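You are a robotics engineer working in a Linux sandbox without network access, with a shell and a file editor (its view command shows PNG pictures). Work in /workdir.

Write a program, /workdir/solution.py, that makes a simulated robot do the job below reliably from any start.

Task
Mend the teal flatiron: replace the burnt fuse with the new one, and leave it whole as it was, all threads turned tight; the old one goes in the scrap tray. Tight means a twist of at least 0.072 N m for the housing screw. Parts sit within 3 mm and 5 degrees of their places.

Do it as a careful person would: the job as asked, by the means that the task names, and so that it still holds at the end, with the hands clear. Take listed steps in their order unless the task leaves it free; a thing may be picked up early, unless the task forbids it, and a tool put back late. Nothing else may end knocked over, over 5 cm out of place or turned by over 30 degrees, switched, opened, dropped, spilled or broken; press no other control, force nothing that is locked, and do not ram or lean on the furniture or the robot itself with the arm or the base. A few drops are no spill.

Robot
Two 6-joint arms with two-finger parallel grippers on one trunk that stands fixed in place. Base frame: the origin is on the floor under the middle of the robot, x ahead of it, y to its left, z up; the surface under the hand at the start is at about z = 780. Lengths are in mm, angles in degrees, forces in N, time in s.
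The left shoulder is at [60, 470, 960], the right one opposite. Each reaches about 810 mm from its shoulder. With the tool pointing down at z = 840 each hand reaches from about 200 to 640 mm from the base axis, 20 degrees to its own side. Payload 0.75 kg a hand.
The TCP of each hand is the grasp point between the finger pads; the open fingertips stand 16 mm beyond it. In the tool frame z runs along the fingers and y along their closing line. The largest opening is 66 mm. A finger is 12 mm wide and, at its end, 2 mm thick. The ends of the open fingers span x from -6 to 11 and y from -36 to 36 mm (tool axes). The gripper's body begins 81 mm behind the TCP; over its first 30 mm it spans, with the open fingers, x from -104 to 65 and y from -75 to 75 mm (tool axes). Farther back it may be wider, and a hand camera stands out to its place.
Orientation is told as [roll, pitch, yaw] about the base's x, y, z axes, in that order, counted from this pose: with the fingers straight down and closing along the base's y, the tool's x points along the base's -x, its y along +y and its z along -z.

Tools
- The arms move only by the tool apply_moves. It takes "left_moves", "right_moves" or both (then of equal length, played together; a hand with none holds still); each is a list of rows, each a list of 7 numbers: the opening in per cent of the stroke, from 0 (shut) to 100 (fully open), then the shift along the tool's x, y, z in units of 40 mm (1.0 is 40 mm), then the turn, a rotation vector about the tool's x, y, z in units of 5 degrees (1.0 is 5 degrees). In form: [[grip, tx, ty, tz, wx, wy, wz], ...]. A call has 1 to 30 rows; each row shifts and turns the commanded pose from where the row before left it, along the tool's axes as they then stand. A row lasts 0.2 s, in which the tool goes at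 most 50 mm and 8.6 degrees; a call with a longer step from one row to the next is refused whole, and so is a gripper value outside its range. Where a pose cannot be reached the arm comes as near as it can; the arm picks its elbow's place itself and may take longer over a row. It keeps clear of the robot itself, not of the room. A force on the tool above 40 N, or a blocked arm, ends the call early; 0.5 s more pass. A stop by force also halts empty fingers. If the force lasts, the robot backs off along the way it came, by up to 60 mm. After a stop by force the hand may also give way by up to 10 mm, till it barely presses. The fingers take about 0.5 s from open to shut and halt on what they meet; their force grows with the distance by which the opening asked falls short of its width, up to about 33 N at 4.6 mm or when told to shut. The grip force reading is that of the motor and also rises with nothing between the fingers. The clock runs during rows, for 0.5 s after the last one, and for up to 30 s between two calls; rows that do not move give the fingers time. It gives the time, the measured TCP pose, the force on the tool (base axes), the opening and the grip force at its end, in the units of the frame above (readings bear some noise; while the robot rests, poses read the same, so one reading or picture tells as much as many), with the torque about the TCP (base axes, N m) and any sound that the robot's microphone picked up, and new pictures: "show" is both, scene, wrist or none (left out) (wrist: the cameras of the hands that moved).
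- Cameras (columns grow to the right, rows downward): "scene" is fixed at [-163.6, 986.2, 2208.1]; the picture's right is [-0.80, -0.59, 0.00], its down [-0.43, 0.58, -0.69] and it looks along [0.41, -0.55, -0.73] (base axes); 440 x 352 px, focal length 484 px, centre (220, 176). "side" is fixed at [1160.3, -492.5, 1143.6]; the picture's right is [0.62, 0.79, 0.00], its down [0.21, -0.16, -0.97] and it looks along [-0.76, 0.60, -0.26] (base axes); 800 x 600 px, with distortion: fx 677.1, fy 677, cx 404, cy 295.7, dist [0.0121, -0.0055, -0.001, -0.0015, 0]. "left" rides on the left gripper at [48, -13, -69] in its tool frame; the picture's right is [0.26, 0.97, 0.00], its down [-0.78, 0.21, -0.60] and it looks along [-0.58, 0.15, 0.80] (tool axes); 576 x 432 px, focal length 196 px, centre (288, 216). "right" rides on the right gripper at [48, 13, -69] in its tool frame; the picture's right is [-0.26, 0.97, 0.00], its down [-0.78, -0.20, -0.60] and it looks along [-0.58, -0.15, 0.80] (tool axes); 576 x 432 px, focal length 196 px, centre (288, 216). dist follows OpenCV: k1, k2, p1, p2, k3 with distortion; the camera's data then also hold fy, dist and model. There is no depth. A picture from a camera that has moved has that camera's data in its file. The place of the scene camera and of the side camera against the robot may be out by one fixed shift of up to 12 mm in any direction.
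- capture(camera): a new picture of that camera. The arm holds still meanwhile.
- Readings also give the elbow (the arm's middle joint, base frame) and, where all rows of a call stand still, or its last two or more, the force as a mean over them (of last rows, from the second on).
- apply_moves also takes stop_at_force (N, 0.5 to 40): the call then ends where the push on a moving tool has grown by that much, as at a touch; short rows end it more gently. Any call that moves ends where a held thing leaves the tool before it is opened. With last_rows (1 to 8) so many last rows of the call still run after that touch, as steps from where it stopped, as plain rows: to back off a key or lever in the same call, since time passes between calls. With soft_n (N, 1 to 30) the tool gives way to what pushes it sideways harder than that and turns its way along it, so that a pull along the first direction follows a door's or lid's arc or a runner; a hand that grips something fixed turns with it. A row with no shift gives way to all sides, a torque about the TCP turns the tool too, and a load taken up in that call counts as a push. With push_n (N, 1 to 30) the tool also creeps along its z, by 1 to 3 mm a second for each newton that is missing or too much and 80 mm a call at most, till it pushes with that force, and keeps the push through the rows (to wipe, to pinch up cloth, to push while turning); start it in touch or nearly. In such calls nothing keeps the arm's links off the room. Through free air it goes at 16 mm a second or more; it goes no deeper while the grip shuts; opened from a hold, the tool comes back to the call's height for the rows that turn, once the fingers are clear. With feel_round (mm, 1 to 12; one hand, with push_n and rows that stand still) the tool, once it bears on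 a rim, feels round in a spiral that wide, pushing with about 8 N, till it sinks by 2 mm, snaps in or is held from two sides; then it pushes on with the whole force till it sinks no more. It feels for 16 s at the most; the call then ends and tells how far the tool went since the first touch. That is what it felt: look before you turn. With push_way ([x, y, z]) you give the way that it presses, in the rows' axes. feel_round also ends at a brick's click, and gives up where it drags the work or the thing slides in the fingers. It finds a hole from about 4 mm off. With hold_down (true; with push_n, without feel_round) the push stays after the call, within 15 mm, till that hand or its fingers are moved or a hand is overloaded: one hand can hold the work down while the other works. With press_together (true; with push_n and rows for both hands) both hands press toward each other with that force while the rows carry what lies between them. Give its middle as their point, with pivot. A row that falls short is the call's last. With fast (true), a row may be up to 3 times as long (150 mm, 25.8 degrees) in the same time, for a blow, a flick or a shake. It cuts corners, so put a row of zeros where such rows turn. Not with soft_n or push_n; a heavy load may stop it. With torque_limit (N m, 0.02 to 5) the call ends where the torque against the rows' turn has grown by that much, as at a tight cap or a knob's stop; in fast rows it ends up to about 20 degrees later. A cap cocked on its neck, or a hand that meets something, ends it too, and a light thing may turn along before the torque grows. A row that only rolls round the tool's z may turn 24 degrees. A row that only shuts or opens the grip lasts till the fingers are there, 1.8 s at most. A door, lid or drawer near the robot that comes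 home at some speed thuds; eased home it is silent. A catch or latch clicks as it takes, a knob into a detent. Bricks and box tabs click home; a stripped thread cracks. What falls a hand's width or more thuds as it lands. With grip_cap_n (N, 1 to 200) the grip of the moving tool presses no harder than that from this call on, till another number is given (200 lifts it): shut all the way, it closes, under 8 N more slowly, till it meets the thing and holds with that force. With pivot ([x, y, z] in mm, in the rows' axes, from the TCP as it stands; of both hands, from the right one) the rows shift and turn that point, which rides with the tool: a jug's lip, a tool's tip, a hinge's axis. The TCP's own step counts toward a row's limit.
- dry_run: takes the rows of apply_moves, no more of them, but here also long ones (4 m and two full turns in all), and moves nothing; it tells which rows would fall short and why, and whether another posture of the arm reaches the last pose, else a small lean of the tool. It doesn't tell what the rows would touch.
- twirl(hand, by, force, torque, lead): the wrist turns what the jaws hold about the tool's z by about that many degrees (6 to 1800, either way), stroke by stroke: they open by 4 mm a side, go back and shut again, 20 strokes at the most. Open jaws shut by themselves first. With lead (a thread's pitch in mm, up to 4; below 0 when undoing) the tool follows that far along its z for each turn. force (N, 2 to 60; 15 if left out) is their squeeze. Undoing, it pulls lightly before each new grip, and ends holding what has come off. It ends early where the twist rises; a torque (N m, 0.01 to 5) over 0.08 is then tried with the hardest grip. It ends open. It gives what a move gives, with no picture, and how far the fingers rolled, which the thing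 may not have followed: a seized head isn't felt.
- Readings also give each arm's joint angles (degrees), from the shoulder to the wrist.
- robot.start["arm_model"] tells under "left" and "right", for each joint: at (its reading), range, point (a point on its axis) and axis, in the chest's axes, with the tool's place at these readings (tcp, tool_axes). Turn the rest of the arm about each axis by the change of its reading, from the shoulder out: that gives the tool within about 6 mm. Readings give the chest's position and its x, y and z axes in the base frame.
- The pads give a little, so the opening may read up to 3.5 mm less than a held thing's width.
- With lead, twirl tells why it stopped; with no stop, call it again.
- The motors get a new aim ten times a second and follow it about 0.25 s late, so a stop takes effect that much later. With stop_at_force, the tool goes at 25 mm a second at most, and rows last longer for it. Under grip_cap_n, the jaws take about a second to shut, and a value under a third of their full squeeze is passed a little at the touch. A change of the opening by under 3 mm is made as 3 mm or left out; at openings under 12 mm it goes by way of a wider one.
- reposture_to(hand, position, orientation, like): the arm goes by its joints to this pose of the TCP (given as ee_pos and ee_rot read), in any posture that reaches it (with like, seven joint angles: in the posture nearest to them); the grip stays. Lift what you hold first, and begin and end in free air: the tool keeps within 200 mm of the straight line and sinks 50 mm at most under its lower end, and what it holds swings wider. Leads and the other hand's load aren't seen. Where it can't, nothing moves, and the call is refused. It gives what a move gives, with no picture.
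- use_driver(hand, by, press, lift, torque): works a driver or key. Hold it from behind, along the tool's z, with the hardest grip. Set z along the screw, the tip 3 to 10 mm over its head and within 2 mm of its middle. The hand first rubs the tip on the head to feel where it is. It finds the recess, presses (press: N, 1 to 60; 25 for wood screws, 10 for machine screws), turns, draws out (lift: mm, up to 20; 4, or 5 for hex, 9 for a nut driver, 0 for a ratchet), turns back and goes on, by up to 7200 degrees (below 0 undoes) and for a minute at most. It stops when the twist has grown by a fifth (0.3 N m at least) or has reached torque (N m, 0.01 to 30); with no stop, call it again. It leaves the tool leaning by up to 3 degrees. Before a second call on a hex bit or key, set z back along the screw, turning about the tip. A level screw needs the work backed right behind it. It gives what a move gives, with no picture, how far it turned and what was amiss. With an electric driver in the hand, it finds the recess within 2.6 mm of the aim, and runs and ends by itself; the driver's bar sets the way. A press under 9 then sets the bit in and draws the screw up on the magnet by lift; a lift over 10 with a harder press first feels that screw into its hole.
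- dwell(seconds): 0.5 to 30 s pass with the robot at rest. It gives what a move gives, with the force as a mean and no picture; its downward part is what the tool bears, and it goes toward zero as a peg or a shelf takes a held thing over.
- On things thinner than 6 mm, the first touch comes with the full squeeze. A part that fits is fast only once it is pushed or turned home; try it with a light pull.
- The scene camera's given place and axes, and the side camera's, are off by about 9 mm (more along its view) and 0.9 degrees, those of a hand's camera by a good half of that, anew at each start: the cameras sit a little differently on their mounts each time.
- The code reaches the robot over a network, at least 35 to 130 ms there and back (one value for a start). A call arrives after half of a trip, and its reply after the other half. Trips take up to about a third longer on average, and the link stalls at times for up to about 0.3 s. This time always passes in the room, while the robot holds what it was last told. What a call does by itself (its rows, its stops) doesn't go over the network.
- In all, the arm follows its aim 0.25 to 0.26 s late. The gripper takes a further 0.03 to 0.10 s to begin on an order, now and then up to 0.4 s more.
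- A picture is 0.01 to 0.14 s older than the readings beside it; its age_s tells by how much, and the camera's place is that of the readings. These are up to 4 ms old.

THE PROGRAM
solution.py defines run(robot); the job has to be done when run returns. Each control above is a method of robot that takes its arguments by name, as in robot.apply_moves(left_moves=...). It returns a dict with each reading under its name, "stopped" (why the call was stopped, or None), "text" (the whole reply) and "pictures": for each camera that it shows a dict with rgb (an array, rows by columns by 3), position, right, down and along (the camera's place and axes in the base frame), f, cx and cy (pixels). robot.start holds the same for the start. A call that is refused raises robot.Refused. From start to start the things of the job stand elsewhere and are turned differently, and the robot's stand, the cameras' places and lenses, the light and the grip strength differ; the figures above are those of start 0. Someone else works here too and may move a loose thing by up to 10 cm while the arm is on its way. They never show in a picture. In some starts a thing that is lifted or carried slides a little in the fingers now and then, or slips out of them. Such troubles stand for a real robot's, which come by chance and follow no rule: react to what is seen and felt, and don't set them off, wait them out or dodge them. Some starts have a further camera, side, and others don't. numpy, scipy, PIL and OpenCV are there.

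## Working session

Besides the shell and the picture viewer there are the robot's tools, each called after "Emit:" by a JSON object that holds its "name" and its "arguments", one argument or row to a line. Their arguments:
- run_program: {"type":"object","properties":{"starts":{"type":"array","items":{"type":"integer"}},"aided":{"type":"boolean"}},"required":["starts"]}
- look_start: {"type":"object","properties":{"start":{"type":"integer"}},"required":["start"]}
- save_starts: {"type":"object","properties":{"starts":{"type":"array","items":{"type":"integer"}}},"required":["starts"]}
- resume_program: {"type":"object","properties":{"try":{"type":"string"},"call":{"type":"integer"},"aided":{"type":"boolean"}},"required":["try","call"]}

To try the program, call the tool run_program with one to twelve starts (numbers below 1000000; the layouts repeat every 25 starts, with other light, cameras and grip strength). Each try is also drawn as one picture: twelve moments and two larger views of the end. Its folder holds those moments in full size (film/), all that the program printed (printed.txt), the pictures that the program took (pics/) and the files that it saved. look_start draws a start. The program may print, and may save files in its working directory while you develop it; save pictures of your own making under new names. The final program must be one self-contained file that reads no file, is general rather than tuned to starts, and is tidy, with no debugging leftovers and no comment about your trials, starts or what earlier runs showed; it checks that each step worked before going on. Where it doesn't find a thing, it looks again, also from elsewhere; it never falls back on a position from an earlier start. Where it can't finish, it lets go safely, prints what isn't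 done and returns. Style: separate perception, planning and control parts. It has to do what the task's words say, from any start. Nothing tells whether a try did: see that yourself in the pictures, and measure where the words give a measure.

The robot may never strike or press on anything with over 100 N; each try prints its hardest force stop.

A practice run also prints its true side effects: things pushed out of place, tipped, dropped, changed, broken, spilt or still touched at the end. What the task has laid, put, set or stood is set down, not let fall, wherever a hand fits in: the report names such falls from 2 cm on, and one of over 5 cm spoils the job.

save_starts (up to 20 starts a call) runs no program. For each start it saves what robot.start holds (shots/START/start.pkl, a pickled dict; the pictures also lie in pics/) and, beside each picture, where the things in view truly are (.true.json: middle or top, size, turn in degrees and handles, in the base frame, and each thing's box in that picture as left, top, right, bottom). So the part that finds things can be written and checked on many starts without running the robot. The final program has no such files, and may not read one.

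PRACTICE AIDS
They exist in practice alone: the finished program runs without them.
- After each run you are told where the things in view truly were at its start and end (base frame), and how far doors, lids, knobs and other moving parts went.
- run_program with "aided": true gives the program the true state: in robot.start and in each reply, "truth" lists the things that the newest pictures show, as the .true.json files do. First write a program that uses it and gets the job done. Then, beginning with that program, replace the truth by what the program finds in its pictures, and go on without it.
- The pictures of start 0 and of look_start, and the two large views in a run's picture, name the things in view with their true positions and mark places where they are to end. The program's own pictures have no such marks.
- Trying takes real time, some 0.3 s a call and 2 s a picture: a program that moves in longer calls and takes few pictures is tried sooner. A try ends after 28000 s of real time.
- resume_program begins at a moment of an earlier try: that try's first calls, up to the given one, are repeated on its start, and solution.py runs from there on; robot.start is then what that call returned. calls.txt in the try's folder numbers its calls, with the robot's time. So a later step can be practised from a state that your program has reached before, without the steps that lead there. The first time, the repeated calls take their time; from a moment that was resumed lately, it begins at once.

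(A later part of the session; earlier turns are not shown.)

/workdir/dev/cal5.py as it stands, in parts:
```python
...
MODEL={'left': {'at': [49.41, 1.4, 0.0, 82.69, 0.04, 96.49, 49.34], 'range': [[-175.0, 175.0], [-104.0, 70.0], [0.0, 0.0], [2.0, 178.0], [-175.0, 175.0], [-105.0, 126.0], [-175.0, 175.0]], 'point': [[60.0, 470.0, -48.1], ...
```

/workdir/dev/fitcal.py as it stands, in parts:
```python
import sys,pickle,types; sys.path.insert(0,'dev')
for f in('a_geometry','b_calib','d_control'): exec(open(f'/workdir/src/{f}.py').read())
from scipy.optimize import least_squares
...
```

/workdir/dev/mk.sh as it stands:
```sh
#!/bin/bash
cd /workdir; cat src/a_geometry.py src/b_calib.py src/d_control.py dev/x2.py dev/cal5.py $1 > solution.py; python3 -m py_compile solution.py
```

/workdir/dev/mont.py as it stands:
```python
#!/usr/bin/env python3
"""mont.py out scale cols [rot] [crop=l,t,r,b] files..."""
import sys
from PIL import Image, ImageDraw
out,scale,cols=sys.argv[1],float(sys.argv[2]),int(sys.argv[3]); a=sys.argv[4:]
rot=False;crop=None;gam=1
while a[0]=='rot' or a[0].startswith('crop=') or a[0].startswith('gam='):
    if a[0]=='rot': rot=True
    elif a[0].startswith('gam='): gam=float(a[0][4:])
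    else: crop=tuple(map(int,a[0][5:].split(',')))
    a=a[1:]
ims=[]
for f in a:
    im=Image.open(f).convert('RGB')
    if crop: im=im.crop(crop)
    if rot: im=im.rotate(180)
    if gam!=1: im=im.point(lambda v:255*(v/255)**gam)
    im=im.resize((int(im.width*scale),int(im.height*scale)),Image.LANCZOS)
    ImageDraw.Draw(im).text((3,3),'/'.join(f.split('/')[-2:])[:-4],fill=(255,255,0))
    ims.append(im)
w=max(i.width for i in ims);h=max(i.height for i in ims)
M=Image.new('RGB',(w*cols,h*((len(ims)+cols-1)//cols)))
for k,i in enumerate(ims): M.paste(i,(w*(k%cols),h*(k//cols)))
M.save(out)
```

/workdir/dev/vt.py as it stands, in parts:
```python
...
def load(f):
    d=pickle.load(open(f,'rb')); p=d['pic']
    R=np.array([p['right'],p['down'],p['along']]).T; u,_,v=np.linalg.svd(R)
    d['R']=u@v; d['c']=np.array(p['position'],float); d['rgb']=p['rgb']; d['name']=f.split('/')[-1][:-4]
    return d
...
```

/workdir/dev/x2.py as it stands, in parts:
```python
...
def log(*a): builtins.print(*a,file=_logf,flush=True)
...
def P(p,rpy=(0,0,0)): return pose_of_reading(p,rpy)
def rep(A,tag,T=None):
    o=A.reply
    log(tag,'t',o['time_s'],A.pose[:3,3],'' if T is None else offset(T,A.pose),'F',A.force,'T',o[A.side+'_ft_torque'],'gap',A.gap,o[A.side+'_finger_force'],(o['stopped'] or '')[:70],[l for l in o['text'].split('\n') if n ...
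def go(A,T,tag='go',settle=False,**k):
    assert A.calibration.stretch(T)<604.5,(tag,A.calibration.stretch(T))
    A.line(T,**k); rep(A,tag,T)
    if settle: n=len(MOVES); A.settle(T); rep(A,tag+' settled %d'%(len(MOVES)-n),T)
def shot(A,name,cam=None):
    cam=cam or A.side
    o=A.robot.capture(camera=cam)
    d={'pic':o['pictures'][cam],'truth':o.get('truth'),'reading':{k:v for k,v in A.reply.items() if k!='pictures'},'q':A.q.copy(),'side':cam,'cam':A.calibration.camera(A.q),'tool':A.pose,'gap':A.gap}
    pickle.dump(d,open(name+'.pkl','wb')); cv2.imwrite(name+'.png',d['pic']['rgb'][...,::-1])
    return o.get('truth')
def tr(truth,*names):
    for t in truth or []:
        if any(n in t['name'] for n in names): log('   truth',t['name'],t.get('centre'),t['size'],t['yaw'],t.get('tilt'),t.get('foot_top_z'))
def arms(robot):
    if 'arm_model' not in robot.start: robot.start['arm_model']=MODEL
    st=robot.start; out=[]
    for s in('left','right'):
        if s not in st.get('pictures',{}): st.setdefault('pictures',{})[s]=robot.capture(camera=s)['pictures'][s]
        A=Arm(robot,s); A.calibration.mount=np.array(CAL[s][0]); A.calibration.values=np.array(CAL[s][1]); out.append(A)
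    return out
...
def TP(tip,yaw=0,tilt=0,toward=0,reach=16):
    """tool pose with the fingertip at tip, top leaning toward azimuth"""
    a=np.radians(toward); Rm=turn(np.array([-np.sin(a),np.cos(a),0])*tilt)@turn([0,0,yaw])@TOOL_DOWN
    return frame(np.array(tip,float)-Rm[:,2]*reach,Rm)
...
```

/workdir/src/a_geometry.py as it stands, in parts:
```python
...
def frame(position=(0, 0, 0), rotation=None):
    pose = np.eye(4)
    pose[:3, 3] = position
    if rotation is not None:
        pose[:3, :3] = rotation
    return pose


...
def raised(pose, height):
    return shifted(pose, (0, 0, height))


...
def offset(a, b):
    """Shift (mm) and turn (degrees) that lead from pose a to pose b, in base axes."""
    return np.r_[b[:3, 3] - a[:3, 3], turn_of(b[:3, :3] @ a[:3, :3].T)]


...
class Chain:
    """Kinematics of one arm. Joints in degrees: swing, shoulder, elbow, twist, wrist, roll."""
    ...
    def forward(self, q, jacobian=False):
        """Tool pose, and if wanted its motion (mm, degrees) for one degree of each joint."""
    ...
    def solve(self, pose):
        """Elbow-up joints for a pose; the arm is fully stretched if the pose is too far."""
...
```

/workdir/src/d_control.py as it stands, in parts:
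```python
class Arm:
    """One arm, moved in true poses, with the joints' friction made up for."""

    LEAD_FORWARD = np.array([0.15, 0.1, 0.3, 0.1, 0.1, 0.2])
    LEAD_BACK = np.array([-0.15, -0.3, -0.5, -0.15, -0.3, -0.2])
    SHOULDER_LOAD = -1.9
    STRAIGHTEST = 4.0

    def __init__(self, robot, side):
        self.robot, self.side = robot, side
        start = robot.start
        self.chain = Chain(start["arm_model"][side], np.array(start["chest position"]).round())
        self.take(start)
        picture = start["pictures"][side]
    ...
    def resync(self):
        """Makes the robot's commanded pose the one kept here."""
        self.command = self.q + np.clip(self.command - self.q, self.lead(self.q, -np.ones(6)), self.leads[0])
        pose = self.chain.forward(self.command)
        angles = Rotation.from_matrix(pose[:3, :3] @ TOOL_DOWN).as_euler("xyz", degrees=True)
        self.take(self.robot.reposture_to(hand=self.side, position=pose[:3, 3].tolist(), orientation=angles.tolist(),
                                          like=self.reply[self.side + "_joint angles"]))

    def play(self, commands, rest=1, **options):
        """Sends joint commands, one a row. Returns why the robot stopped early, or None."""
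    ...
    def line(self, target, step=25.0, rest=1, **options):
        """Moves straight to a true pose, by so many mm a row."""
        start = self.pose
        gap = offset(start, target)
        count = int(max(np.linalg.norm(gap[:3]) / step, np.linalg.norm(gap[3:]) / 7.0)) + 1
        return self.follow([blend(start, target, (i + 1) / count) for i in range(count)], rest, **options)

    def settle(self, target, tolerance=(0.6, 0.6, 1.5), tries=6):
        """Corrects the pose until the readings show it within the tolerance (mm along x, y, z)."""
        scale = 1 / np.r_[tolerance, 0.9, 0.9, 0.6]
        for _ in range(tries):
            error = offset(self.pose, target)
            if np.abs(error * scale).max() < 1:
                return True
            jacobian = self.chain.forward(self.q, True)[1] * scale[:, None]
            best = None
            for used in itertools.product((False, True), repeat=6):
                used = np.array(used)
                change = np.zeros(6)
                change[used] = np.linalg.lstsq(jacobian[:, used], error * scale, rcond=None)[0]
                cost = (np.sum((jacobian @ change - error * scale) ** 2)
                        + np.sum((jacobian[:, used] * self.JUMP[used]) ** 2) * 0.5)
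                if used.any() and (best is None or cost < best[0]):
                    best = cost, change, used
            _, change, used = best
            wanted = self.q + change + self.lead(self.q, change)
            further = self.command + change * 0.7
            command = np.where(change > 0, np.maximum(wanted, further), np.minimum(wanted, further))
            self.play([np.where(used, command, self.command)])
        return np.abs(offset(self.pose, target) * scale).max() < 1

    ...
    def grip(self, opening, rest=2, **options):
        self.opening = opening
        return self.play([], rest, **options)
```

```bash
cd /workdir && cat runs/027_start5/log.txt | cut -c1-200 | tail -42; tail -1 runs/027_start5/calls.txt; python3 dev/mont.py v/m.png 0.8 3 runs/027_start5/c{0,2,5,6}.png runs/027_start5/f0*.png
```

```text
go t 853.6 [353.5 100.4 927.8] [-0.5  0.4 -2.2  0.4  0.2  0.2] F [ 0.3  0.6 -2.2] T [-0.11, -0.07, 0.02] gap 66.1 0.0  
go t 856.2 [352.   68.7 875.6] [-1.   2.3 -4.4  0.5  0.3 -0.2] F [-2.9  3.6  0.3] T [0.11, 0.05, 0.0] gap 50.1 0.0  
go t 858.0 [351.   67.7 844.9] [-2.   1.3 -5.1  0.8  0.5 -0.1] F [ 0.7 -0.7  1.7] T [0.14, 0.08, -0.01] gap 50.1 0.0  
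go settled 2 t 860.0 [352.9  65.8 848.6] [-0.1 -0.6 -1.4 -0.4 -0.2  0.1] F [ 3.3 -4.5 -0.6] T [0.13, 0.05, 0.01] gap 50.1 0.2  
   truth burnt fuse [353.0, 69.0, 812.0] [12.0, 36.0, 13.0] 89.0 0 [805.0, 818.0]
[353.   68.3 832.6]
go t 862.1 [352.5  68.6 823.1] [-0.5  2.2 -4.4  0.3  0.2  0.1] F [ 0.9 -1.7  2.3] T [0.07, 0.06, 0.0] gap 50.1 0.1  
go settled 2 t 864.1 [353.3  66.5 826.9] [ 0.3  0.1 -0.6 -0.3 -0.2 -0.1] F [ 1.8 -2.8 -0.8] T [0.1, 0.02, -0.01] gap 50.1 0.0  
grip t 865.4 [353.9  65.6 828.9]  F [ 1.6 -2.7 -0.3] T [0.09, 0.08, 0.0] gap 34.7 33.3  ['heard: pop']
   truth burnt fuse [353.0, 68.0, 814.0] [12.0, 36.0, 13.0] 90.0 1 [807.0, 820.0]
   truth grey soleplate [353.0, 125.0, 822.0] [253.0, 106.0, 58.0] 90.0 0 [792.0, 851.0]
go t 867.1 [352.8  66.2 831.9] [-0.2 -0.2 -2.1 -0.  -0.1 -0. ] F [-0.4  0.  -2. ] T [-0.12, -0.1, 0.04] gap 34.7 33.5  
   truth burnt fuse [352.0, 69.0, 817.0] [12.0, 36.0, 13.0] 90.0 1 [810.0, 823.0]
   truth grey soleplate [353.0, 125.0, 822.0] [253.0, 106.0, 58.0] 90.0 0 [792.0, 851.0]
go t 869.2 [351.9  67.  836.4] [-1.1  0.6 -3.6  0.2  0.1 -0.1] F [-0.3 -0.3 -1.9] T [-0.09, -0.09, 0.01] gap 34.7 32.6  
   truth burnt fuse [352.0, 70.0, 821.0] [12.0, 36.0, 13.0] 90.0 1 [814.0, 828.0]
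   truth grey soleplate [353.0, 125.0, 822.0] [253.0, 106.0, 58.0] 90.0 0 [792.0, 851.0]
go t 871.3 [352.1  67.7 855.9] [-0.9  1.3 -4.1  0.5  0.3 -0. ] F [ 0.4  0.9 -1.9] T [-0.08, -0.11, -0.01] gap 34.7 33.7  
   truth burnt fuse [351.0, 71.0, 841.0] [12.0, 36.0, 13.0] 90.0 1 [834.0, 847.0]
   truth grey soleplate [353.0, 125.0, 822.0] [253.0, 106.0, 58.0] 90.0 0 [792.0, 851.0]
go t 873.2 [352.8  65.8 886.4] [-0.2 -0.6 -3.6  0.4  0.5  0.1] F [ 1.3 -0.1 -1.9] T [-0.07, -0.04, 0.02] gap 34.7 32.6  
   truth burnt fuse [352.0, 69.0, 872.0] [12.0, 36.0, 13.0] 90.0 1 [865.0, 878.0]
   truth grey soleplate [353.0, 125.0, 822.0] [253.0, 106.0, 58.0] 90.0 0 [792.0, 851.0]
skip (90, 70, 150, 0, 30)
skip (50, 65, 150, 0, 30)
go t 896.3 [399.4  20.8 894.5] [-0.6  0.8 -5.5  0.7  0.8  0. ] F [-5.3  5.1 -0.8] T [-0.12, -0.07, -0.01] gap 34.7 33.1  
595 896.3 s apply_moves
```

View /workdir/v/m.png

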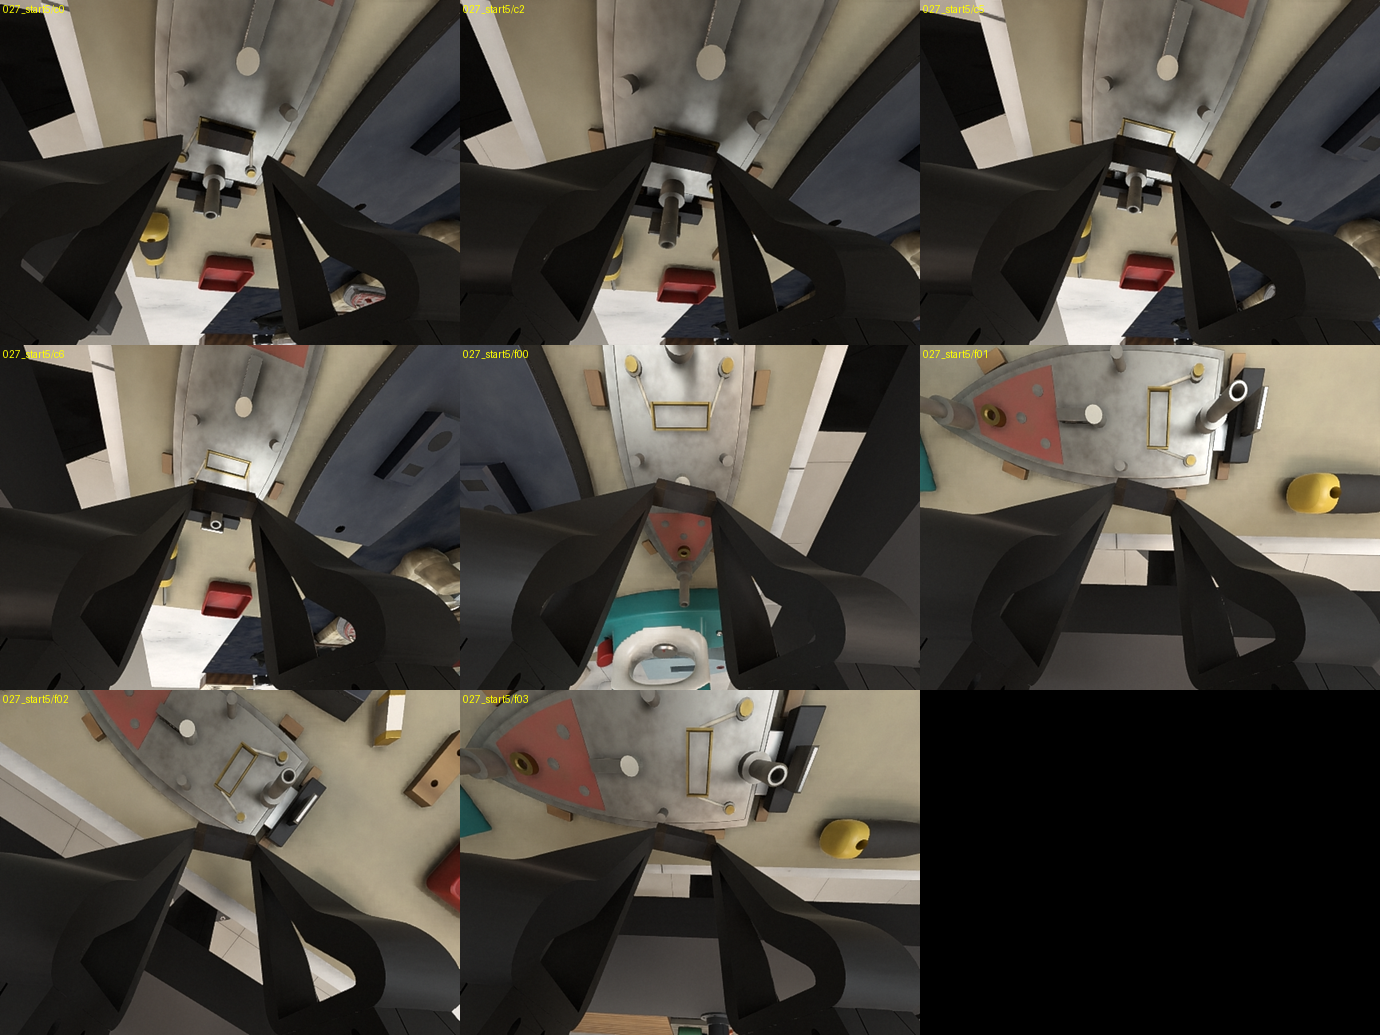

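```bash
cd /workdir
cat > dev/an8.py <<'EOF'
import sys,pickle,types,glob; sys.path.insert(0,'dev')
for f in('a_geometry','b_calib','d_control'): exec(open(f'/workdir/src/{f}.py').read())
exec(open('dev/cal5.py').read())
np.set_printoptions(precision=2,suppress=True,linewidth=200)
ch={s:Chain(MODEL[s],np.array([0,0,960.])) for s in MODEL}
rows=[]
for f in sorted(glob.glob('runs/0*/moves.pkl')):
    for side,q0,c0,cmds,q1,c1,F,st in pickle.load(open(f,'rb')):
        if st or not cmds or abs(F[2])>6.5: continue
        prev=cmds[-2] if len(cmds)>1 else c0
        pose,J=ch[side].forward(q1,True)
        rows.append((side,q1-q0,cmds[-1]-prev,c1-q1,q1,J[2],len(cmds),f))
print(len(rows))
W,H=520,330
im=np.full((2*H,3*W,3),255,np.uint8)
for j in range(6):
    ox,oy=(j%3)*W,(j//3)*H
    lo,hi=(-3,1.5) if j==1 else (-1,1)
    Y=lambda v:int(oy+H-10-(v-lo)/(hi-lo)*(H-20))
    X=lambda v:int(ox+W/2+np.sign(v)*np.log10(1+abs(v)/.05)/2.3*(W/2-10))
    for v in np.arange(lo,hi+.01,.5 if j==1 else .25): cv2.line(im,(ox,Y(v)),(ox+W,Y(v)),(220,220,220)); cv2.putText(im,'%.2f'%v,(ox,Y(v)),0,.35,(0,0,0))
    for v in(-5,-1,-.3,0,.3,1,5): cv2.line(im,(X(v),oy),(X(v),oy+H),(220,220,220)); cv2.putText(im,'%g'%v,(X(v),oy+H-2),0,.35,(0,0,0))
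    for side,dq,last,lead,q,Jz,n,f in rows:
        if n>1 and abs(dq[j])>.2: cv2.circle(im,(X(last[j]),Y(lead[j])),2,(255,0,0) if side=='left' else (0,0,255),-1)
cv2.imwrite('v/m.png',im)
EOF
python3 dev/an8.py
```

```text
297
```

View /workdir/v/m.png

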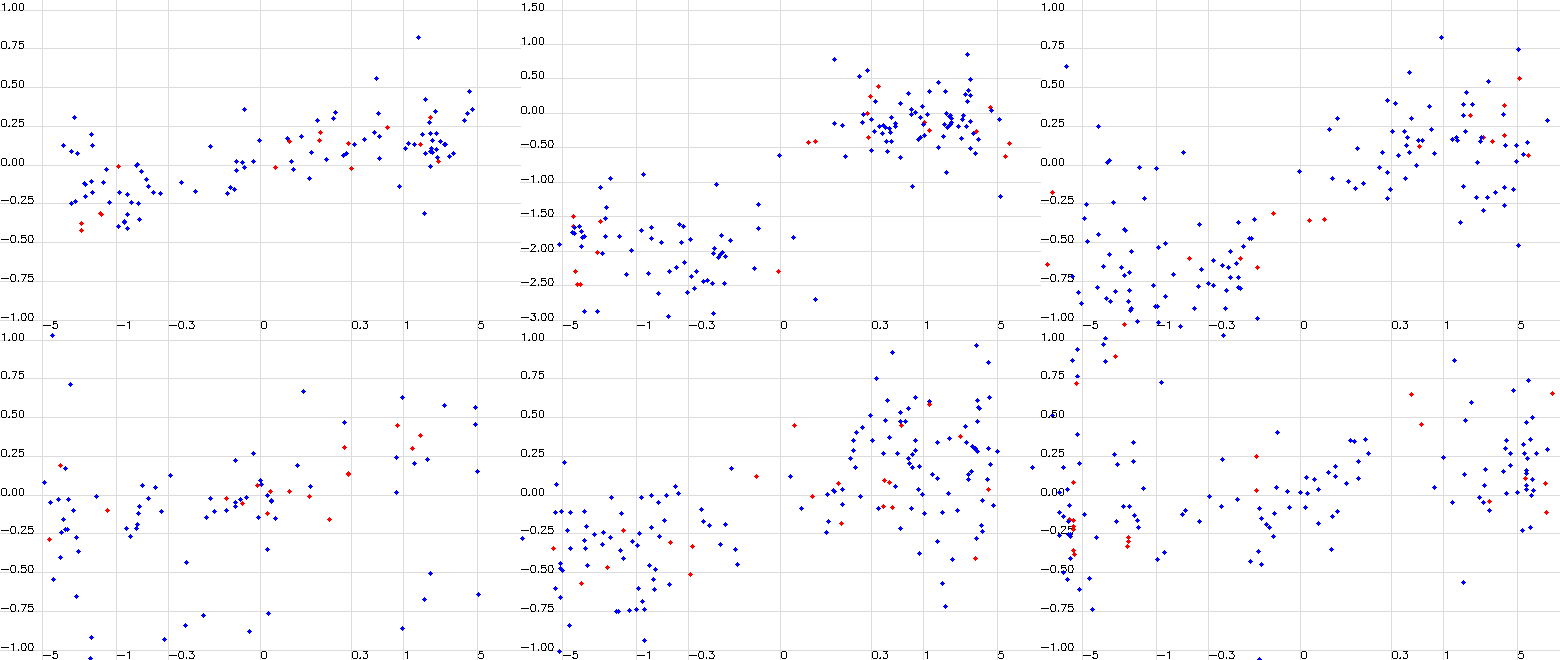

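```bash
cd /workdir && cat > dev/tmp.py <<'EOF'
import sys,pickle,types,glob; sys.path.insert(0,'dev')
import numpy as np
np.set_printoptions(precision=2,suppress=True,linewidth=200,floatmode='fixed',sign=' ')
for f in ['runs/025_start5/moves.pkl','runs/026_start5/moves.pkl']:
    print(f)
    for side,q0,c0,cmds,q1,c1,F,st in pickle.load(open(f,'rb')):
        if not cmds: continue
        prev=cmds[-2] if len(cmds)>1 else c0
        print('%2d'%len(cmds),' '.join('%6.1f%6.2f|'%(a,b) for a,b in zip(q1-q0,c1-q1)),q1[[0,1,2,4,5]].round(0).astype(int))
EOF
python3 dev/tmp.py
```

```text
runs/025_start5/moves.pkl
11  -11.5 -0.24|   -8.1 -2.25|    2.3 -0.51|   12.3  0.21|   -0.0  0.25|  -88.8 -0.26| [-52  15  81  82  38]
 4   -0.9 -0.11|    4.6 -0.16|   13.5 -0.21|   -0.0 -0.18|  -17.6 -0.11|   -1.0 -0.07| [-53  20  95  65  37]
 4   -0.0 -0.03|    2.4 -0.40|    1.3  0.40|   -0.1 -0.13|   -3.6 -0.61|    0.1  0.22| [-54  22  96  61  37]
 1    0.1  0.11|   -0.0 -2.37|    0.2  0.22|   -0.0 -0.10|   -0.4 -0.30|    0.2 -0.00| [-53  22  96  61  37]
 1    0.0  0.08|   -0.3 -2.44|   -0.0  0.24|   -0.0 -0.06|    0.0 -0.31|    0.1 -0.08| [-53  22  96  61  37]
 1   -0.0 -0.18|   -0.0 -2.57|   -0.0  0.24|    0.0 -0.06|    0.0 -0.31|    0.0 -0.36| [-53  22  96  61  37]
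 1   -0.1 -0.08|   -0.2 -2.52|   -0.0  0.25|   -0.0 -0.05|   -0.0 -0.30|   -0.6  0.09| [-53  22  96  61  37]
 5   -0.1  0.07|    2.2 -0.18|    1.5 -0.01|   -0.0  0.29|   -3.3 -0.05|    0.4  0.12| [-54  24  98  57  37]
 1    0.1  0.26|   -0.0 -2.38|   -0.0 -0.01|    0.3 -0.01|   -0.0 -0.51|    0.0  0.09| [-53  24  98  57  37]
 1    0.1  0.18|   -0.3 -2.41|    0.0 -0.04|   -0.1  0.05|   -0.3 -0.38|   -0.1 -0.31| [-53  24  98  57  37]
 5    0.0 -0.28|   -0.5 -2.42|   -0.6 -0.81|   -0.0  0.00|    1.7  0.61|    0.6 -0.11| [-53  23  97  59  37]
 8   -0.3 -0.02|   -3.2 -2.23|   -2.5 -0.92|    0.0 -0.22|    6.0  0.26|   -0.2 -0.27| [-54  20  95  65  37]
 5    0.1  0.10|   -5.2 -2.61|  -14.0 -0.45|   -0.0 -0.22|   19.2  0.10|   -0.2 -0.08| [-53  15  81  84  37]
13   44.7  0.36|  -25.4 -1.64|   31.2 -0.21|   -0.4 -0.05|   -6.2  0.12|  -44.9 -0.17| [ -9 -11 112  78  -8]
 3   11.7  0.33|   -0.4 -1.80|    0.3 -0.78|    0.0 -0.03|    0.1  0.43|   11.5  0.35| [  3 -11 112  78   3]
runs/026_start5/moves.pkl
 6   -5.4 -0.40|   13.6 -0.38|   16.7  0.39|    0.1  0.20|  -30.1 -0.48|   -5.6 -0.42| [ -3   3 129  48  -2]
 5   -0.2 -0.18|    3.7  0.06|    1.8  0.22|   -0.0  0.20|   -5.4 -0.74|   -0.2 -0.21| [ -3   6 131  42  -2]
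 3   -0.0 -0.18|    1.1  0.47|    0.3  0.29|    0.1  0.07|   -1.6 -1.03|   -0.1 -0.16| [ -3   7 131  41  -2]
12   -0.1  0.01|  -18.0 -1.66|  -17.3 -0.66|   -0.1 -0.21|   35.3  0.15|    0.5 -0.08| [ -3 -11 114  76  -2]
13  -37.6 -0.20|   22.2 -0.19|  -26.5 -0.79|    0.2  0.07|    4.8  0.00|   52.0  0.02| [-41  11  87  81  50]
24    0.9  0.02|   -1.9 -2.03|   16.5  0.38|  -14.8 -0.21|  -23.3 -0.74| -157.4 -0.07| [ -40    9  104   58 -108]
10   18.2 -0.01|   16.0 -0.16|  -17.0 -0.88|  -22.8 -0.36|   25.8  0.13|   60.6  0.06| [-21  26  87  83 -47]
 6   -4.6 -0.37|  -22.3 -1.73|   32.6  0.07|   -4.4 -0.27|  -34.1 -0.60|  -28.6 -0.13| [-26   3 119  49 -76]
 6  -12.0 -0.12|  -11.9 -1.37|   23.0 -0.26|  -25.5  1.03|  -34.3  0.07|   -5.9 -1.41| [-38  -9 142  15 -81]
23  -40.1 -0.11|   41.3 -0.13|  -56.2 -0.82|  109.1  0.56|   70.7  0.30|  150.8 -0.21| [-78  33  86  86  69]
 6   12.2  0.10|   12.8 -0.20|  -30.4 -0.90|  -17.7  0.17|   18.5  0.29|   -9.2 -0.16| [-66  45  56 104  60]
11    6.4  0.05|  -32.3 -1.79|   49.6 -0.16|   -5.9  0.06|  -48.4 -0.23|   66.0  0.03| [-60  13 105  56 126]
 4    7.4  0.16|    2.0  0.10|  -11.5 -1.16|  -13.1 -0.40|   12.3  0.47|   15.1  0.30| [-52  15  94  68 141]
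15    2.1  0.03|    3.2 -0.15|  -16.4 -0.91|   -4.9 -0.11|   15.7  0.23| -100.7 -0.55| [-50  18  77  84  41]
 4    0.6 -0.09|    4.3 -0.50|   13.0  0.54|    0.0  0.31|  -17.1 -0.84|    0.6 -0.14| [-49  23  90  67  41]
 6   -0.2 -0.16|    3.0 -0.28|    3.3  0.08|    0.2  0.13|   -6.5 -0.30|   -0.4 -0.15| [-50  26  93  60  41]
 1   -0.1 -0.05|   -0.0 -2.45|    0.1 -0.03|    0.1  0.02|   -0.3 -0.35|   -0.2  0.03| [-50  26  94  60  40]
 1    0.1  0.08|   -0.4 -2.38|   -0.0 -0.01|   -0.1  0.10|   -0.1 -0.42|    0.7 -0.33| [-50  25  94  60  41]
 5    0.0  0.01|    2.3 -0.20|    1.2 -0.12|   -0.0  0.14|   -2.8 -0.17|   -0.2 -0.43| [-50  27  95  57  41]
 1   -0.0 -0.18|   -0.2 -2.30|    0.0 -0.14|   -0.0  0.16|   -0.2 -0.61|   -0.1 -0.52| [-50  27  95  57  41]
 1   -0.1 -0.11|   -0.2 -2.35|    0.0 -0.15|    0.1  0.05|   -0.3 -0.54|   -0.3 -0.20| [-50  27  95  57  40]
 5    0.0 -0.10|   -0.4 -2.47|   -0.5 -0.92|   -0.1 -0.28|    1.6  0.92|    0.8 -0.35| [-50  27  94  58  41]
 8    0.1 -0.19|   -1.6 -2.54|   -1.4 -0.65|   -0.3 -0.02|    3.3  0.37|    0.3 -1.06| [-50  25  93  61  41]
13   -0.1 -0.12|   -3.7 -2.37|   -3.6 -0.67|    0.2 -0.01|    7.8 -0.22|   -0.6 -0.45| [-50  21  89  69  41]
 6   11.7  0.07|   22.9 -0.09|  -38.9 -1.61|   -0.2 -0.10|   15.9  0.63|   11.5  0.13| [-38  44  50  85  52]
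 6   -0.0  0.05|    3.5 -0.64|    6.1  0.23|    0.0 -0.04|   -9.1 -0.75|    0.0 -0.30| [-38  48  57  76  52]
 4   -0.0  0.05|    0.5  0.02|    1.1  0.29|    0.1 -0.08|   -2.2 -0.85|   -0.3 -0.03| [-38  48  58  74  52]
12   -0.1 -0.09|   -0.7 -0.03|  -30.1 -1.26|   -0.0 -0.07|   30.9  0.20|    0.6 -0.18| [-38  47  27 105  53]
25   -3.6 -0.17|  -34.5 -1.79|   75.9 -0.18|  -14.9 -0.08|  -50.8 -0.24| -161.7 -0.27| [ -42   13  103   54 -109]
10   17.8  0.20|   15.5 -0.20|  -17.5 -0.69|  -23.2 -0.66|   26.4  0.10|   61.5  0.24| [-24  28  86  81 -47]
 7   -5.2 -0.36|  -21.5 -1.71|   33.2  0.12|   -6.0 -0.21|  -35.3 -0.66|  -26.9 -0.74| [-29   7 119  45 -74]
22  -53.3 -0.24|   11.2  0.15|    0.0 -0.48|  108.1  0.15|   11.9  0.53|  142.1  0.36| [-82  18 119  57  68]
 7    3.4  0.33|   19.3  0.26|  -37.2 -1.74|  -21.9 -0.16|   28.5  0.86|    0.8  0.34| [-79  38  82  86  69]
 6   12.1  0.34|   14.4 -0.36|  -33.7 -1.19|  -17.9 -0.22|   20.3  0.56|   -8.4 -0.21| [-67  52  48 106  60]
11    5.8  0.21|  -34.1 -1.81|   55.1 -0.52|   -5.5 -0.02|  -52.1  0.21|   63.5  0.27| [-61  18 103  54 124]
 4    7.5  0.11|    1.5  0.01|  -11.5 -1.12|  -14.0 -0.03|   12.4  0.61|   16.1  0.01| [-54  19  92  66 140]
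36   11.4  0.13|    0.3 -1.32|   16.1  0.30|  -22.4 -0.19|  -23.3 -0.55| -244.8  0.04| [ -42   20  108   43 -105]
```

```bash
cd /workdir && python3 - <<'EOF'
s=open('src/d_control.py').read()
s=s.replace('''    LEAD_FORWARD = np.array([0.15, 0.1, 0.3, 0.1, 0.1, 0.2])
    LEAD_BACK = np.array([-0.15, -0.3, -0.5, -0.15, -0.3, -0.2])
    SHOULDER_LOAD = -1.9''','''    LEAD_FORWARD = np.array([0.12, -0.2, 0.1, 0.1, 0.25, 0.15])
    LEAD_BACK = np.array([-0.14, -0.4, -0.7, -0.15, -0.4, -0.2])
    SHOULDER_LOAD = -2.1''')
a=s.index('    def settle'); b=s.index('    JUMP =')
s=s[:a]+'''    def nudge(self, target, tolerance=(0.5, 0.5, 1.0), gain=0.8):
        """One correction toward a pose, by those joints that help more than their stick-slip harms."""
        scale = 1 / np.r_[tolerance, 0.9, 0.9, 0.6]
        error = offset(self.pose, target) * scale
        jacobian = self.chain.forward(self.q, True)[1] * scale[:, None]
        best = None
        for used in itertools.product((True, False), repeat=6):
            used = np.array(used)
            change = np.zeros(6)
            change[used] = np.linalg.lstsq(jacobian[:, used], error, rcond=None)[0]
            cost = np.sum((jacobian @ change - error) ** 2) + np.sum((jacobian[:, used] * self.JUMP[used]) ** 2) * 0.5
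            if used.any() and (best is None or cost < best[0]):
                best = cost, change, used
        _, change, used = best
        wanted = self.q + change + self.lead(self.q, change) - np.sign(change) * self.JUMP
        further = self.command + change * gain
        command = np.where(change > 0, np.maximum(wanted, further), np.minimum(wanted, further))
        return self.play([np.where(used, command, self.command)])

    def settle(self, target, tolerance=(0.6, 0.6, 1.5), tries=6):
        """Corrects the pose until the readings show it within the tolerance (mm along x, y, z)."""
        for _ in range(tries):
            if (np.abs(offset(self.pose, target)) < np.r_[tolerance, 0.9, 0.9, 0.6]).all():
                return True
            self.nudge(target, tolerance)
        return False

    def shift(self, way, **options):
        """Moves the command by a vector, without a look at where the tool is."""
        change = np.linalg.solve(self.chain.forward(self.q, True)[1], np.r_[way, 0, 0, 0])
        return self.play([self.command + change], **options)

'''+s[b:]
open('src/d_control.py','w').write(s)
EOF
cat > dev/e19.py <<'EOF'
def creep(A,T,step=1.5,limit=6,tag='creep'):
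    """closed-loop descent to T"""
    for k in range(40):
        z=A.pose[2,3]
        if z<T[2,3]+.5 or A.force[2]>limit: break
        G=T.copy(); G[2,3]=max(z-step,T[2,3]); A.nudge(G,gain=1.); rep(A,'  '+tag,T)
def run(robot):
    L,R=arms(robot); L.opening=0; R.opening=66; L.resync()
    Y=[0,0,-90]
    for k,d in enumerate([(0,0),(1.2,0),(0,1.2),(-2,0),(0,-2)]):
        c=[353.7+d[0],65.5+d[1]]; log('=====',d)
        go(L,P(c+[860],Y)) if k==0 else None
        go(L,P(c+[840],Y),step=4); creep(L,P(c+[822],Y),limit=9); tr(shot(L,'d%d'%k),'burnt','sole')
        go(L,P(c+[846],Y),step=3)
EOF
dev/mk.sh dev/e19.py
```

```text
(no output)
```

Emit:
{"name": "resume_program", "arguments": {
  "try": "027_start5",
  "call": 595,
  "aided": true
}}

```text
start 5: the program ran to its end; ended at 943 s after 46 calls; force stops 0; side effects: ti fuse burnt is still touched; picture: runs/028_start5/film.png
truly, at the start (base frame, mm): black skirt middle [355.0, 133.0, 818.0], turned 90.0 degrees; teal housing middle [354.0, 132.0, 874.0], turned 90.0 degrees; new fuse middle [461.0, -13.0, 800.0], turned -53.0 degrees; housing screw middle [355.0, 214.0, 850.0], turned 90.0 degrees; red steam needle middle [355.0, 187.0, 841.0], turned 90.0 degrees; white heel rest middle [355.0, 16.0, 856.0], turned 90.0 degrees; scrap top [415.0, -190.0, 797.0], turned -90.0 degrees; cross screwdriver middle [300.0, -150.0, 808.0], turned -90.0 degrees; scrap tray middle [415.0, -190.0, 804.0], turned -90.0 degrees; grey soleplate middle [355.0, 118.0, 822.0], turned 90.0 degrees; iron job board middle [415.0, 120.0, 791.0], turned -90.0 degrees
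truly, at the end (base frame, mm): black skirt middle [498.0, 141.0, 812.0], turned 91.0 degrees; pale blue tank middle [356.0, 487.0, 806.0], turned -178.0 degrees; teal housing middle [415.0, 337.0, 846.0], turned 2.0 degrees; new fuse middle [460.0, -11.0, 800.0], turned -53.0 degrees; housing screw middle [496.0, 339.0, 823.0], turned 110.0 degrees; red steam needle middle [470.0, 339.0, 824.0], turned -8.0 degrees; white heel rest middle [555.0, 401.0, 818.0], turned -180.0 degrees; burnt fuse middle [352.0, 68.0, 829.0], turned 90.0 degrees; scrap top [415.0, -189.0, 797.0], turned -90.0 degrees; grey soleplate middle [354.0, 126.0, 822.0], turned 90.0 degrees; iron job board middle [414.0, 122.0, 791.0], turned -90.0 degrees; cross screwdriver middle [299.0, -149.0, 808.0], turned -90.0 degrees; scrap tray middle [414.0, -189.0, 804.0], turned -90.0 degrees; red steam seal middle [783.0, -38.0, 809.0], turned -90.0 degrees
```

```bash
cd /workdir && cat > dev/lg.sh <<'EOF'
#!/bin/bash
# compact log of a run
sed -e 's/T \[[^]]*\]//' -e 's/\[[0-9.]*, [0-9.]*, [0-9.]*\] \(-\?[0-9.]* [0-9]* \[\)/\1/' -e 's/  */ /g' /workdir/runs/$1*/log.txt | cut -c1-${2:-170}; tail -1 /workdir/runs/$1*/calls.txt
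EOF
chmod +x dev/lg.sh; dev/lg.sh 028
```

```text
===== (0, 0)
go t 898.7 [354.3 65.7 859.4] [ 0.6 0.2 -0.6 0.1 0.2 0.2] F [ 3.5 -5.2 -0.2] gap 34.7 33.2 
go t 900.5 [353.8 65.8 838.1] [ 0.1 0.3 -1.9 0.3 0.1 0. ] F [ 0.5 -0.8 1.9] gap 34.7 33.0 
 creep t 901.5 [353.6 66.1 835. ] [-0.1 0.6 13. 0.3 0.1 0. ] F [ 0.5 -0.5 2. ] gap 34.7 33.0 
 creep t 902.5 [353.2 66.3 831.9] [-0.5 0.8 9.9 0.5 0.2 0. ] F [0. 0.6 1.8] gap 34.7 32.8 
 creep t 903.5 [353.1 65.6 829.9] [-0.6 0.1 7.9 0.4 0.2 -0.1] F [ 1.2 -0.3 1.4] gap 34.7 32.9 
 creep t 904.5 [353.7 65. 827.7] [ 0. -0.5 5.7 0.2 0.1 -0. ] F [-0.5 -0.1 10.7] gap 34.7 33.2 
 truth burnt fuse [353.0, 68.0, 812.0] 90.0 1 [806.0, 819.0]
 truth grey soleplate [353.0, 126.0, 822.0] 90.0 0 [792.0, 851.0]
go t 906.8 [353.7 64.3 845.5] [-0. -1.2 -0.5 -0.1 0.1 -0. ] F [ 0. -0.5 -1.6] gap 34.7 33.6 
===== (1.2, 0)
go t 908.0 [354.8 65.2 838. ] [-0.1 -0.3 -2. -0. 0. -0. ] F [ 0.2 -1.2 2.6] gap 34.7 32.6 
 creep t 909.0 [354.9 66. 835.8] [ 0. 0.5 13.8 -0. 0.1 -0. ] F [ 0.3 -0.7 1. ] gap 34.7 33.1 
 creep t 910.0 [354.4 66.8 832.1] [-0.5 1.3 10.1 0.4 0.3 -0. ] F [-1.7 2.8 0.8] gap 34.7 32.9 
 creep t 911.0 [354.8 65.7 828. ] [-0.1 0.2 6. 0.3 0.2 -0.1] F [-0.8 1.1 2.8] gap 34.7 32.8 
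 creep t 911.9 [355.2 65.2 827.8] [ 0.3 -0.3 5.8 0.1 0. 0.1] F [-2.5 4.4 8.2] gap 34.7 33.4 
 creep t 912.9 [355.2 65.2 827.8] [ 0.3 -0.3 5.8 0.1 0. -0. ] F [-2.5 3.2 8. ] gap 34.7 32.5 
 creep t 913.9 [355.4 64.9 827.8] [ 0.5 -0.6 5.8 0.1 -0. -0. ] F [-1.7 1.5 12.4] gap 34.7 32.7 
 truth burnt fuse [355.0, 68.0, 812.0] 90.0 1 [806.0, 819.0]
 truth grey soleplate [354.0, 125.0, 822.0] 90.0 0 [792.0, 851.0]
go t 916.2 [353.7 65.1 844.8] [-1.2 -0.4 -1.2 0.2 -0.1 -0. ] F [-0.1 0.3 -2.5] gap 34.7 32.6 
===== (0, 1.2)
go t 917.5 [352.8 65.3 835.6] [-0.9 -1.4 -4.4 0.1 0.1 -0.1] F [0. 1.1 1.1] gap 34.7 32.9 
 creep t 918.5 [352.8 67.1 829.8] [-0.9 0.4 7.8 0.7 0.5 -0.1] F [-0.5 1.7 3.1] gap 34.7 32.6 
 creep t 919.5 [353.1 67. 829.4] [-0.6 0.3 7.4 0.5 0.4 -0.2] F [-1.3 1.2 13.5] gap 34.7 32.7 
 truth burnt fuse [352.0, 70.0, 815.0] 90.0 1 [808.0, 821.0]
 truth grey soleplate [354.0, 125.0, 822.0] 90.0 0 [792.0, 851.0]
go t 921.6 [356.3 67.7 847.1] [ 2.6 1. 1.1 0. -0. 0.5] F [ 2.2 -2.7 -1.9] gap 34.7 33.0 
===== (-2, 0)
go t 923.0 [351.8 65.8 837.3] [ 0.1 0.3 -2.7 0.2 -0.1 -0. ] F [0.6 0. 1.9] gap 34.7 33.0 
 creep t 924.0 [351.8 65.5 833.6] [ 0.1 -0. 11.6 0.3 -0.1 -0. ] F [-0.5 -0.1 0.9] gap 34.7 33.0 
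 creep t 925.0 [350.8 66.3 829.8] [-0.9 0.8 7.8 0.6 0.2 -0.1] F [-1.9 3.7 1.8] gap 34.7 33.1 
 creep t 926.0 [351.3 65.3 829.7] [-0.4 -0.2 7.7 0.4 0.1 -0.1] F [ 0.4 0.7 12.4] gap 34.7 32.4 
 truth burnt fuse [351.0, 69.0, 815.0] 90.0 1 [808.0, 821.0]
 truth grey soleplate [354.0, 126.0, 822.0] 90.0 0 [792.0, 851.0]
go t 928.1 [352.3 64.5 846.4] [ 0.6 -1. 0.4 -0.1 0. -0.1] F [ 1.2 -1.6 -1.8] gap 34.7 32.4 
===== (0, -2)
go t 929.3 [354.2 63.5 838. ] [ 0.5 -0. -2. -0. -0.3 0. ] F [-3. 4.4 0.7] gap 34.7 32.8 
 creep t 930.2 [354.7 62.9 837. ] [ 1. -0.6 15. -0.1 -0.4 0.1] F [-1.7 2.3 0.6] gap 34.7 33.1 
 creep t 931.2 [353.8 62.7 836. ] [ 0.1 -0.8 14. -0.1 -0.1 0.1] F [-1.5 2. 2.1] gap 34.7 33.0 
 creep t 932.2 [353.4 63.4 833.4] [-0.3 -0.1 11.4 0.2 0.1 0.2] F [-2.3 4. 0.6] gap 34.7 33.0 
 creep t 933.2 [354.3 62.3 830.9] [ 0.6 -1.2 8.9 0. -0.1 -0.2] F [-2.5 3.1 1.1] gap 34.7 33.4 
 creep t 934.2 [354.5 62.4 830. ] [ 0.8 -1.1 8. 0.2 -0.1 0.2] F [-2.7 3.2 1.6] gap 34.7 33.5 
 creep t 935.2 [354.4 62.8 830.1] [ 0.7 -0.7 8.1 0.4 0.1 0.1] F [-1.9 1.5 3.2] gap 34.7 33.1 
 creep t 936.2 [354.4 62.8 830.1] [ 0.7 -0.7 8.1 0.4 0.1 0.1] F [-1.5 1.6 4.5] gap 34.7 32.2 
 creep t 937.2 [354.4 62.8 830. ] [ 0.7 -0.7 8. 0.4 0.1 0.1] F [ 0.3 -0.5 8.8] gap 34.7 33.0 
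 creep t 938.2 [354.4 62.8 830. ] [ 0.7 -0.7 8. 0.4 0.2 -0.2] F [-2. 2.6 6.1] gap 34.7 32.8 
 creep t 939.2 [354.4 62.8 830.1] [ 0.7 -0.7 8.1 0.4 0.2 0.1] F [-1.9 0.9 7.3] gap 34.7 33.1 
 creep t 940.2 [354.4 62.9 830.1] [ 0.7 -0.6 8.1 0.6 0.3 0.1] F [-0.3 1. 7.5] gap 34.7 32.9 
 creep t 941.2 [354.3 62.8 830.1] [ 0.6 -0.7 8.1 0.6 0.2 0.1] F [ 0.8 -2.2 10.5] gap 34.7 32.4 
 truth burnt fuse [354.0, 66.0, 815.0] 90.0 1 [808.0, 822.0]
 truth grey soleplate [354.0, 126.0, 822.0] 90.0 0 [792.0, 851.0]
go t 943.3 [353.1 64.7 844.9] [-0.6 1.2 -1.1 0.2 0.1 -0. ] F [ 2.5 -3.9 -2.2] gap 34.7 32.6 
641 943.3 s apply_moves
```

```bash
cd /workdir && cat >> dev/x2.py <<'EOF'
def creep(A,T,step=1.5,limit=6,tag='creep',n=40):
    """closed-loop descent to T"""
    for k in range(n):
        z=A.pose[2,3]
        if z<T[2,3]+.5 or A.force[2]>limit: break
        G=T.copy(); G[2,3]=max(z-step,T[2,3]); A.nudge(G,gain=.8); rep(A,'  '+tag,T)
def push(A,limit,step=1.5,n=12):
    for k in range(n):
        if A.force[2]>limit: break
        A.shift([0,0,-step]); rep(A,'  push')
def held(A,name,tag='h'):
    t=[x for x in shot(A,tag) if name in x['name']][0]; log('   held',t['centre'],t['yaw'],t['tilt'],t['foot_top_z'],np.array(t['centre'])-A.pose[:3,3]); return np.array(t['centre'])-A.pose[:3,3]
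EOF
cat > dev/e20.py <<'EOF'
def run(robot):
    L,R=arms(robot); L.opening=0; R.opening=66; L.resync()
    Y=[0,0,-90]
    go(L,P([353,65,900],Y)); go(L,P([280,40,900],Y)); go(L,P([280,40,825],Y),step=12); creep(L,P([280,40,805],Y),step=3); L.grip(50); go(L,P([280,40,900],Y))
    u=np.array([np.cos(np.radians(127)),np.sin(np.radians(127)),0])
    G=lambda z:TP(np.array([460,-11,z])-2.6*u,-53,11,127)
    go(L,G(880)); go(L,G(822),step=12,settle=True); tr(shot(L,'n0'),'new'); go(L,G(800),step=5,settle=True)
    L.grip(0,grip_cap_n=200); rep(L,'grip'); held(L,'new','n1')
    go(L,G(880),step=10); held(L,'new','n2')
    H=lambda c,z:TP([c[0],c[1],z],-90,11,90)
    go(L,H([353.5,66],880)); ds=[held(L,'new','n3')]
    go(L,H([353.5,66],850)); ds+=[held(L,'new','n3')]
    go(L,H([353.5,66],830),step=6); ds+=[held(L,'new','n4')]
    d=np.mean(ds,0); T=H([0,0],0); T[:3,3]=np.array([353.6,69,811.7])-d
    L.settle(raised(T,7)); rep(L,'above',T); creep(L,raised(T,-3),limit=5); held(L,'new','n5'); push(L,22); tr(shot(L,'n6'),'new','sole')
EOF
dev/mk.sh dev/e20.py
```

```text
(no output)
```

Emit:
{"name": "resume_program", "arguments": {
  "try": "028_start5",
  "call": 641,
  "aided": true
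}}

```text
start 5: the program ran to its end; ended at 1000 s after 55 calls; force stops 0; side effects: ti sole is still touched; ti fuse is still touched; picture: runs/029_start5/film.png
truly, at the start (base frame, mm): black skirt middle [355.0, 133.0, 818.0], turned 90.0 degrees; teal housing middle [354.0, 132.0, 874.0], turned 90.0 degrees; new fuse middle [461.0, -13.0, 800.0], turned -53.0 degrees; housing screw middle [355.0, 214.0, 850.0], turned 90.0 degrees; red steam needle middle [355.0, 187.0, 841.0], turned 90.0 degrees; white heel rest middle [355.0, 16.0, 856.0], turned 90.0 degrees; scrap top [415.0, -190.0, 797.0], turned -90.0 degrees; cross screwdriver middle [300.0, -150.0, 808.0], turned -90.0 degrees; scrap tray middle [415.0, -190.0, 804.0], turned -90.0 degrees; grey soleplate middle [355.0, 118.0, 822.0], turned 90.0 degrees; iron job board middle [415.0, 120.0, 791.0], turned -90.0 degrees
truly, at the end (base frame, mm): black skirt middle [498.0, 143.0, 812.0], turned 90.0 degrees; pale blue tank middle [356.0, 487.0, 806.0], turned -178.0 degrees; teal housing middle [415.0, 337.0, 846.0], turned 2.0 degrees; new fuse middle [356.0, 66.0, 812.0], turned -91.0 degrees; housing screw middle [496.0, 339.0, 823.0], turned 110.0 degrees; red steam needle middle [470.0, 339.0, 824.0], turned -9.0 degrees; white heel rest middle [555.0, 401.0, 818.0], turned -180.0 degrees; burnt fuse middle [279.0, 44.0, 802.0], turned 90.0 degrees; scrap top [415.0, -189.0, 797.0], turned -90.0 degrees; grey soleplate middle [356.0, 123.0, 822.0], turned 90.0 degrees; iron job board middle [415.0, 121.0, 791.0], turned -90.0 degrees; cross screwdriver middle [300.0, -149.0, 808.0], turned -90.0 degrees; scrap tray middle [415.0, -189.0, 804.0], turned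 -90.0 degrees; red steam seal middle [783.0, -38.0, 809.0], turned -90.0 degrees
```

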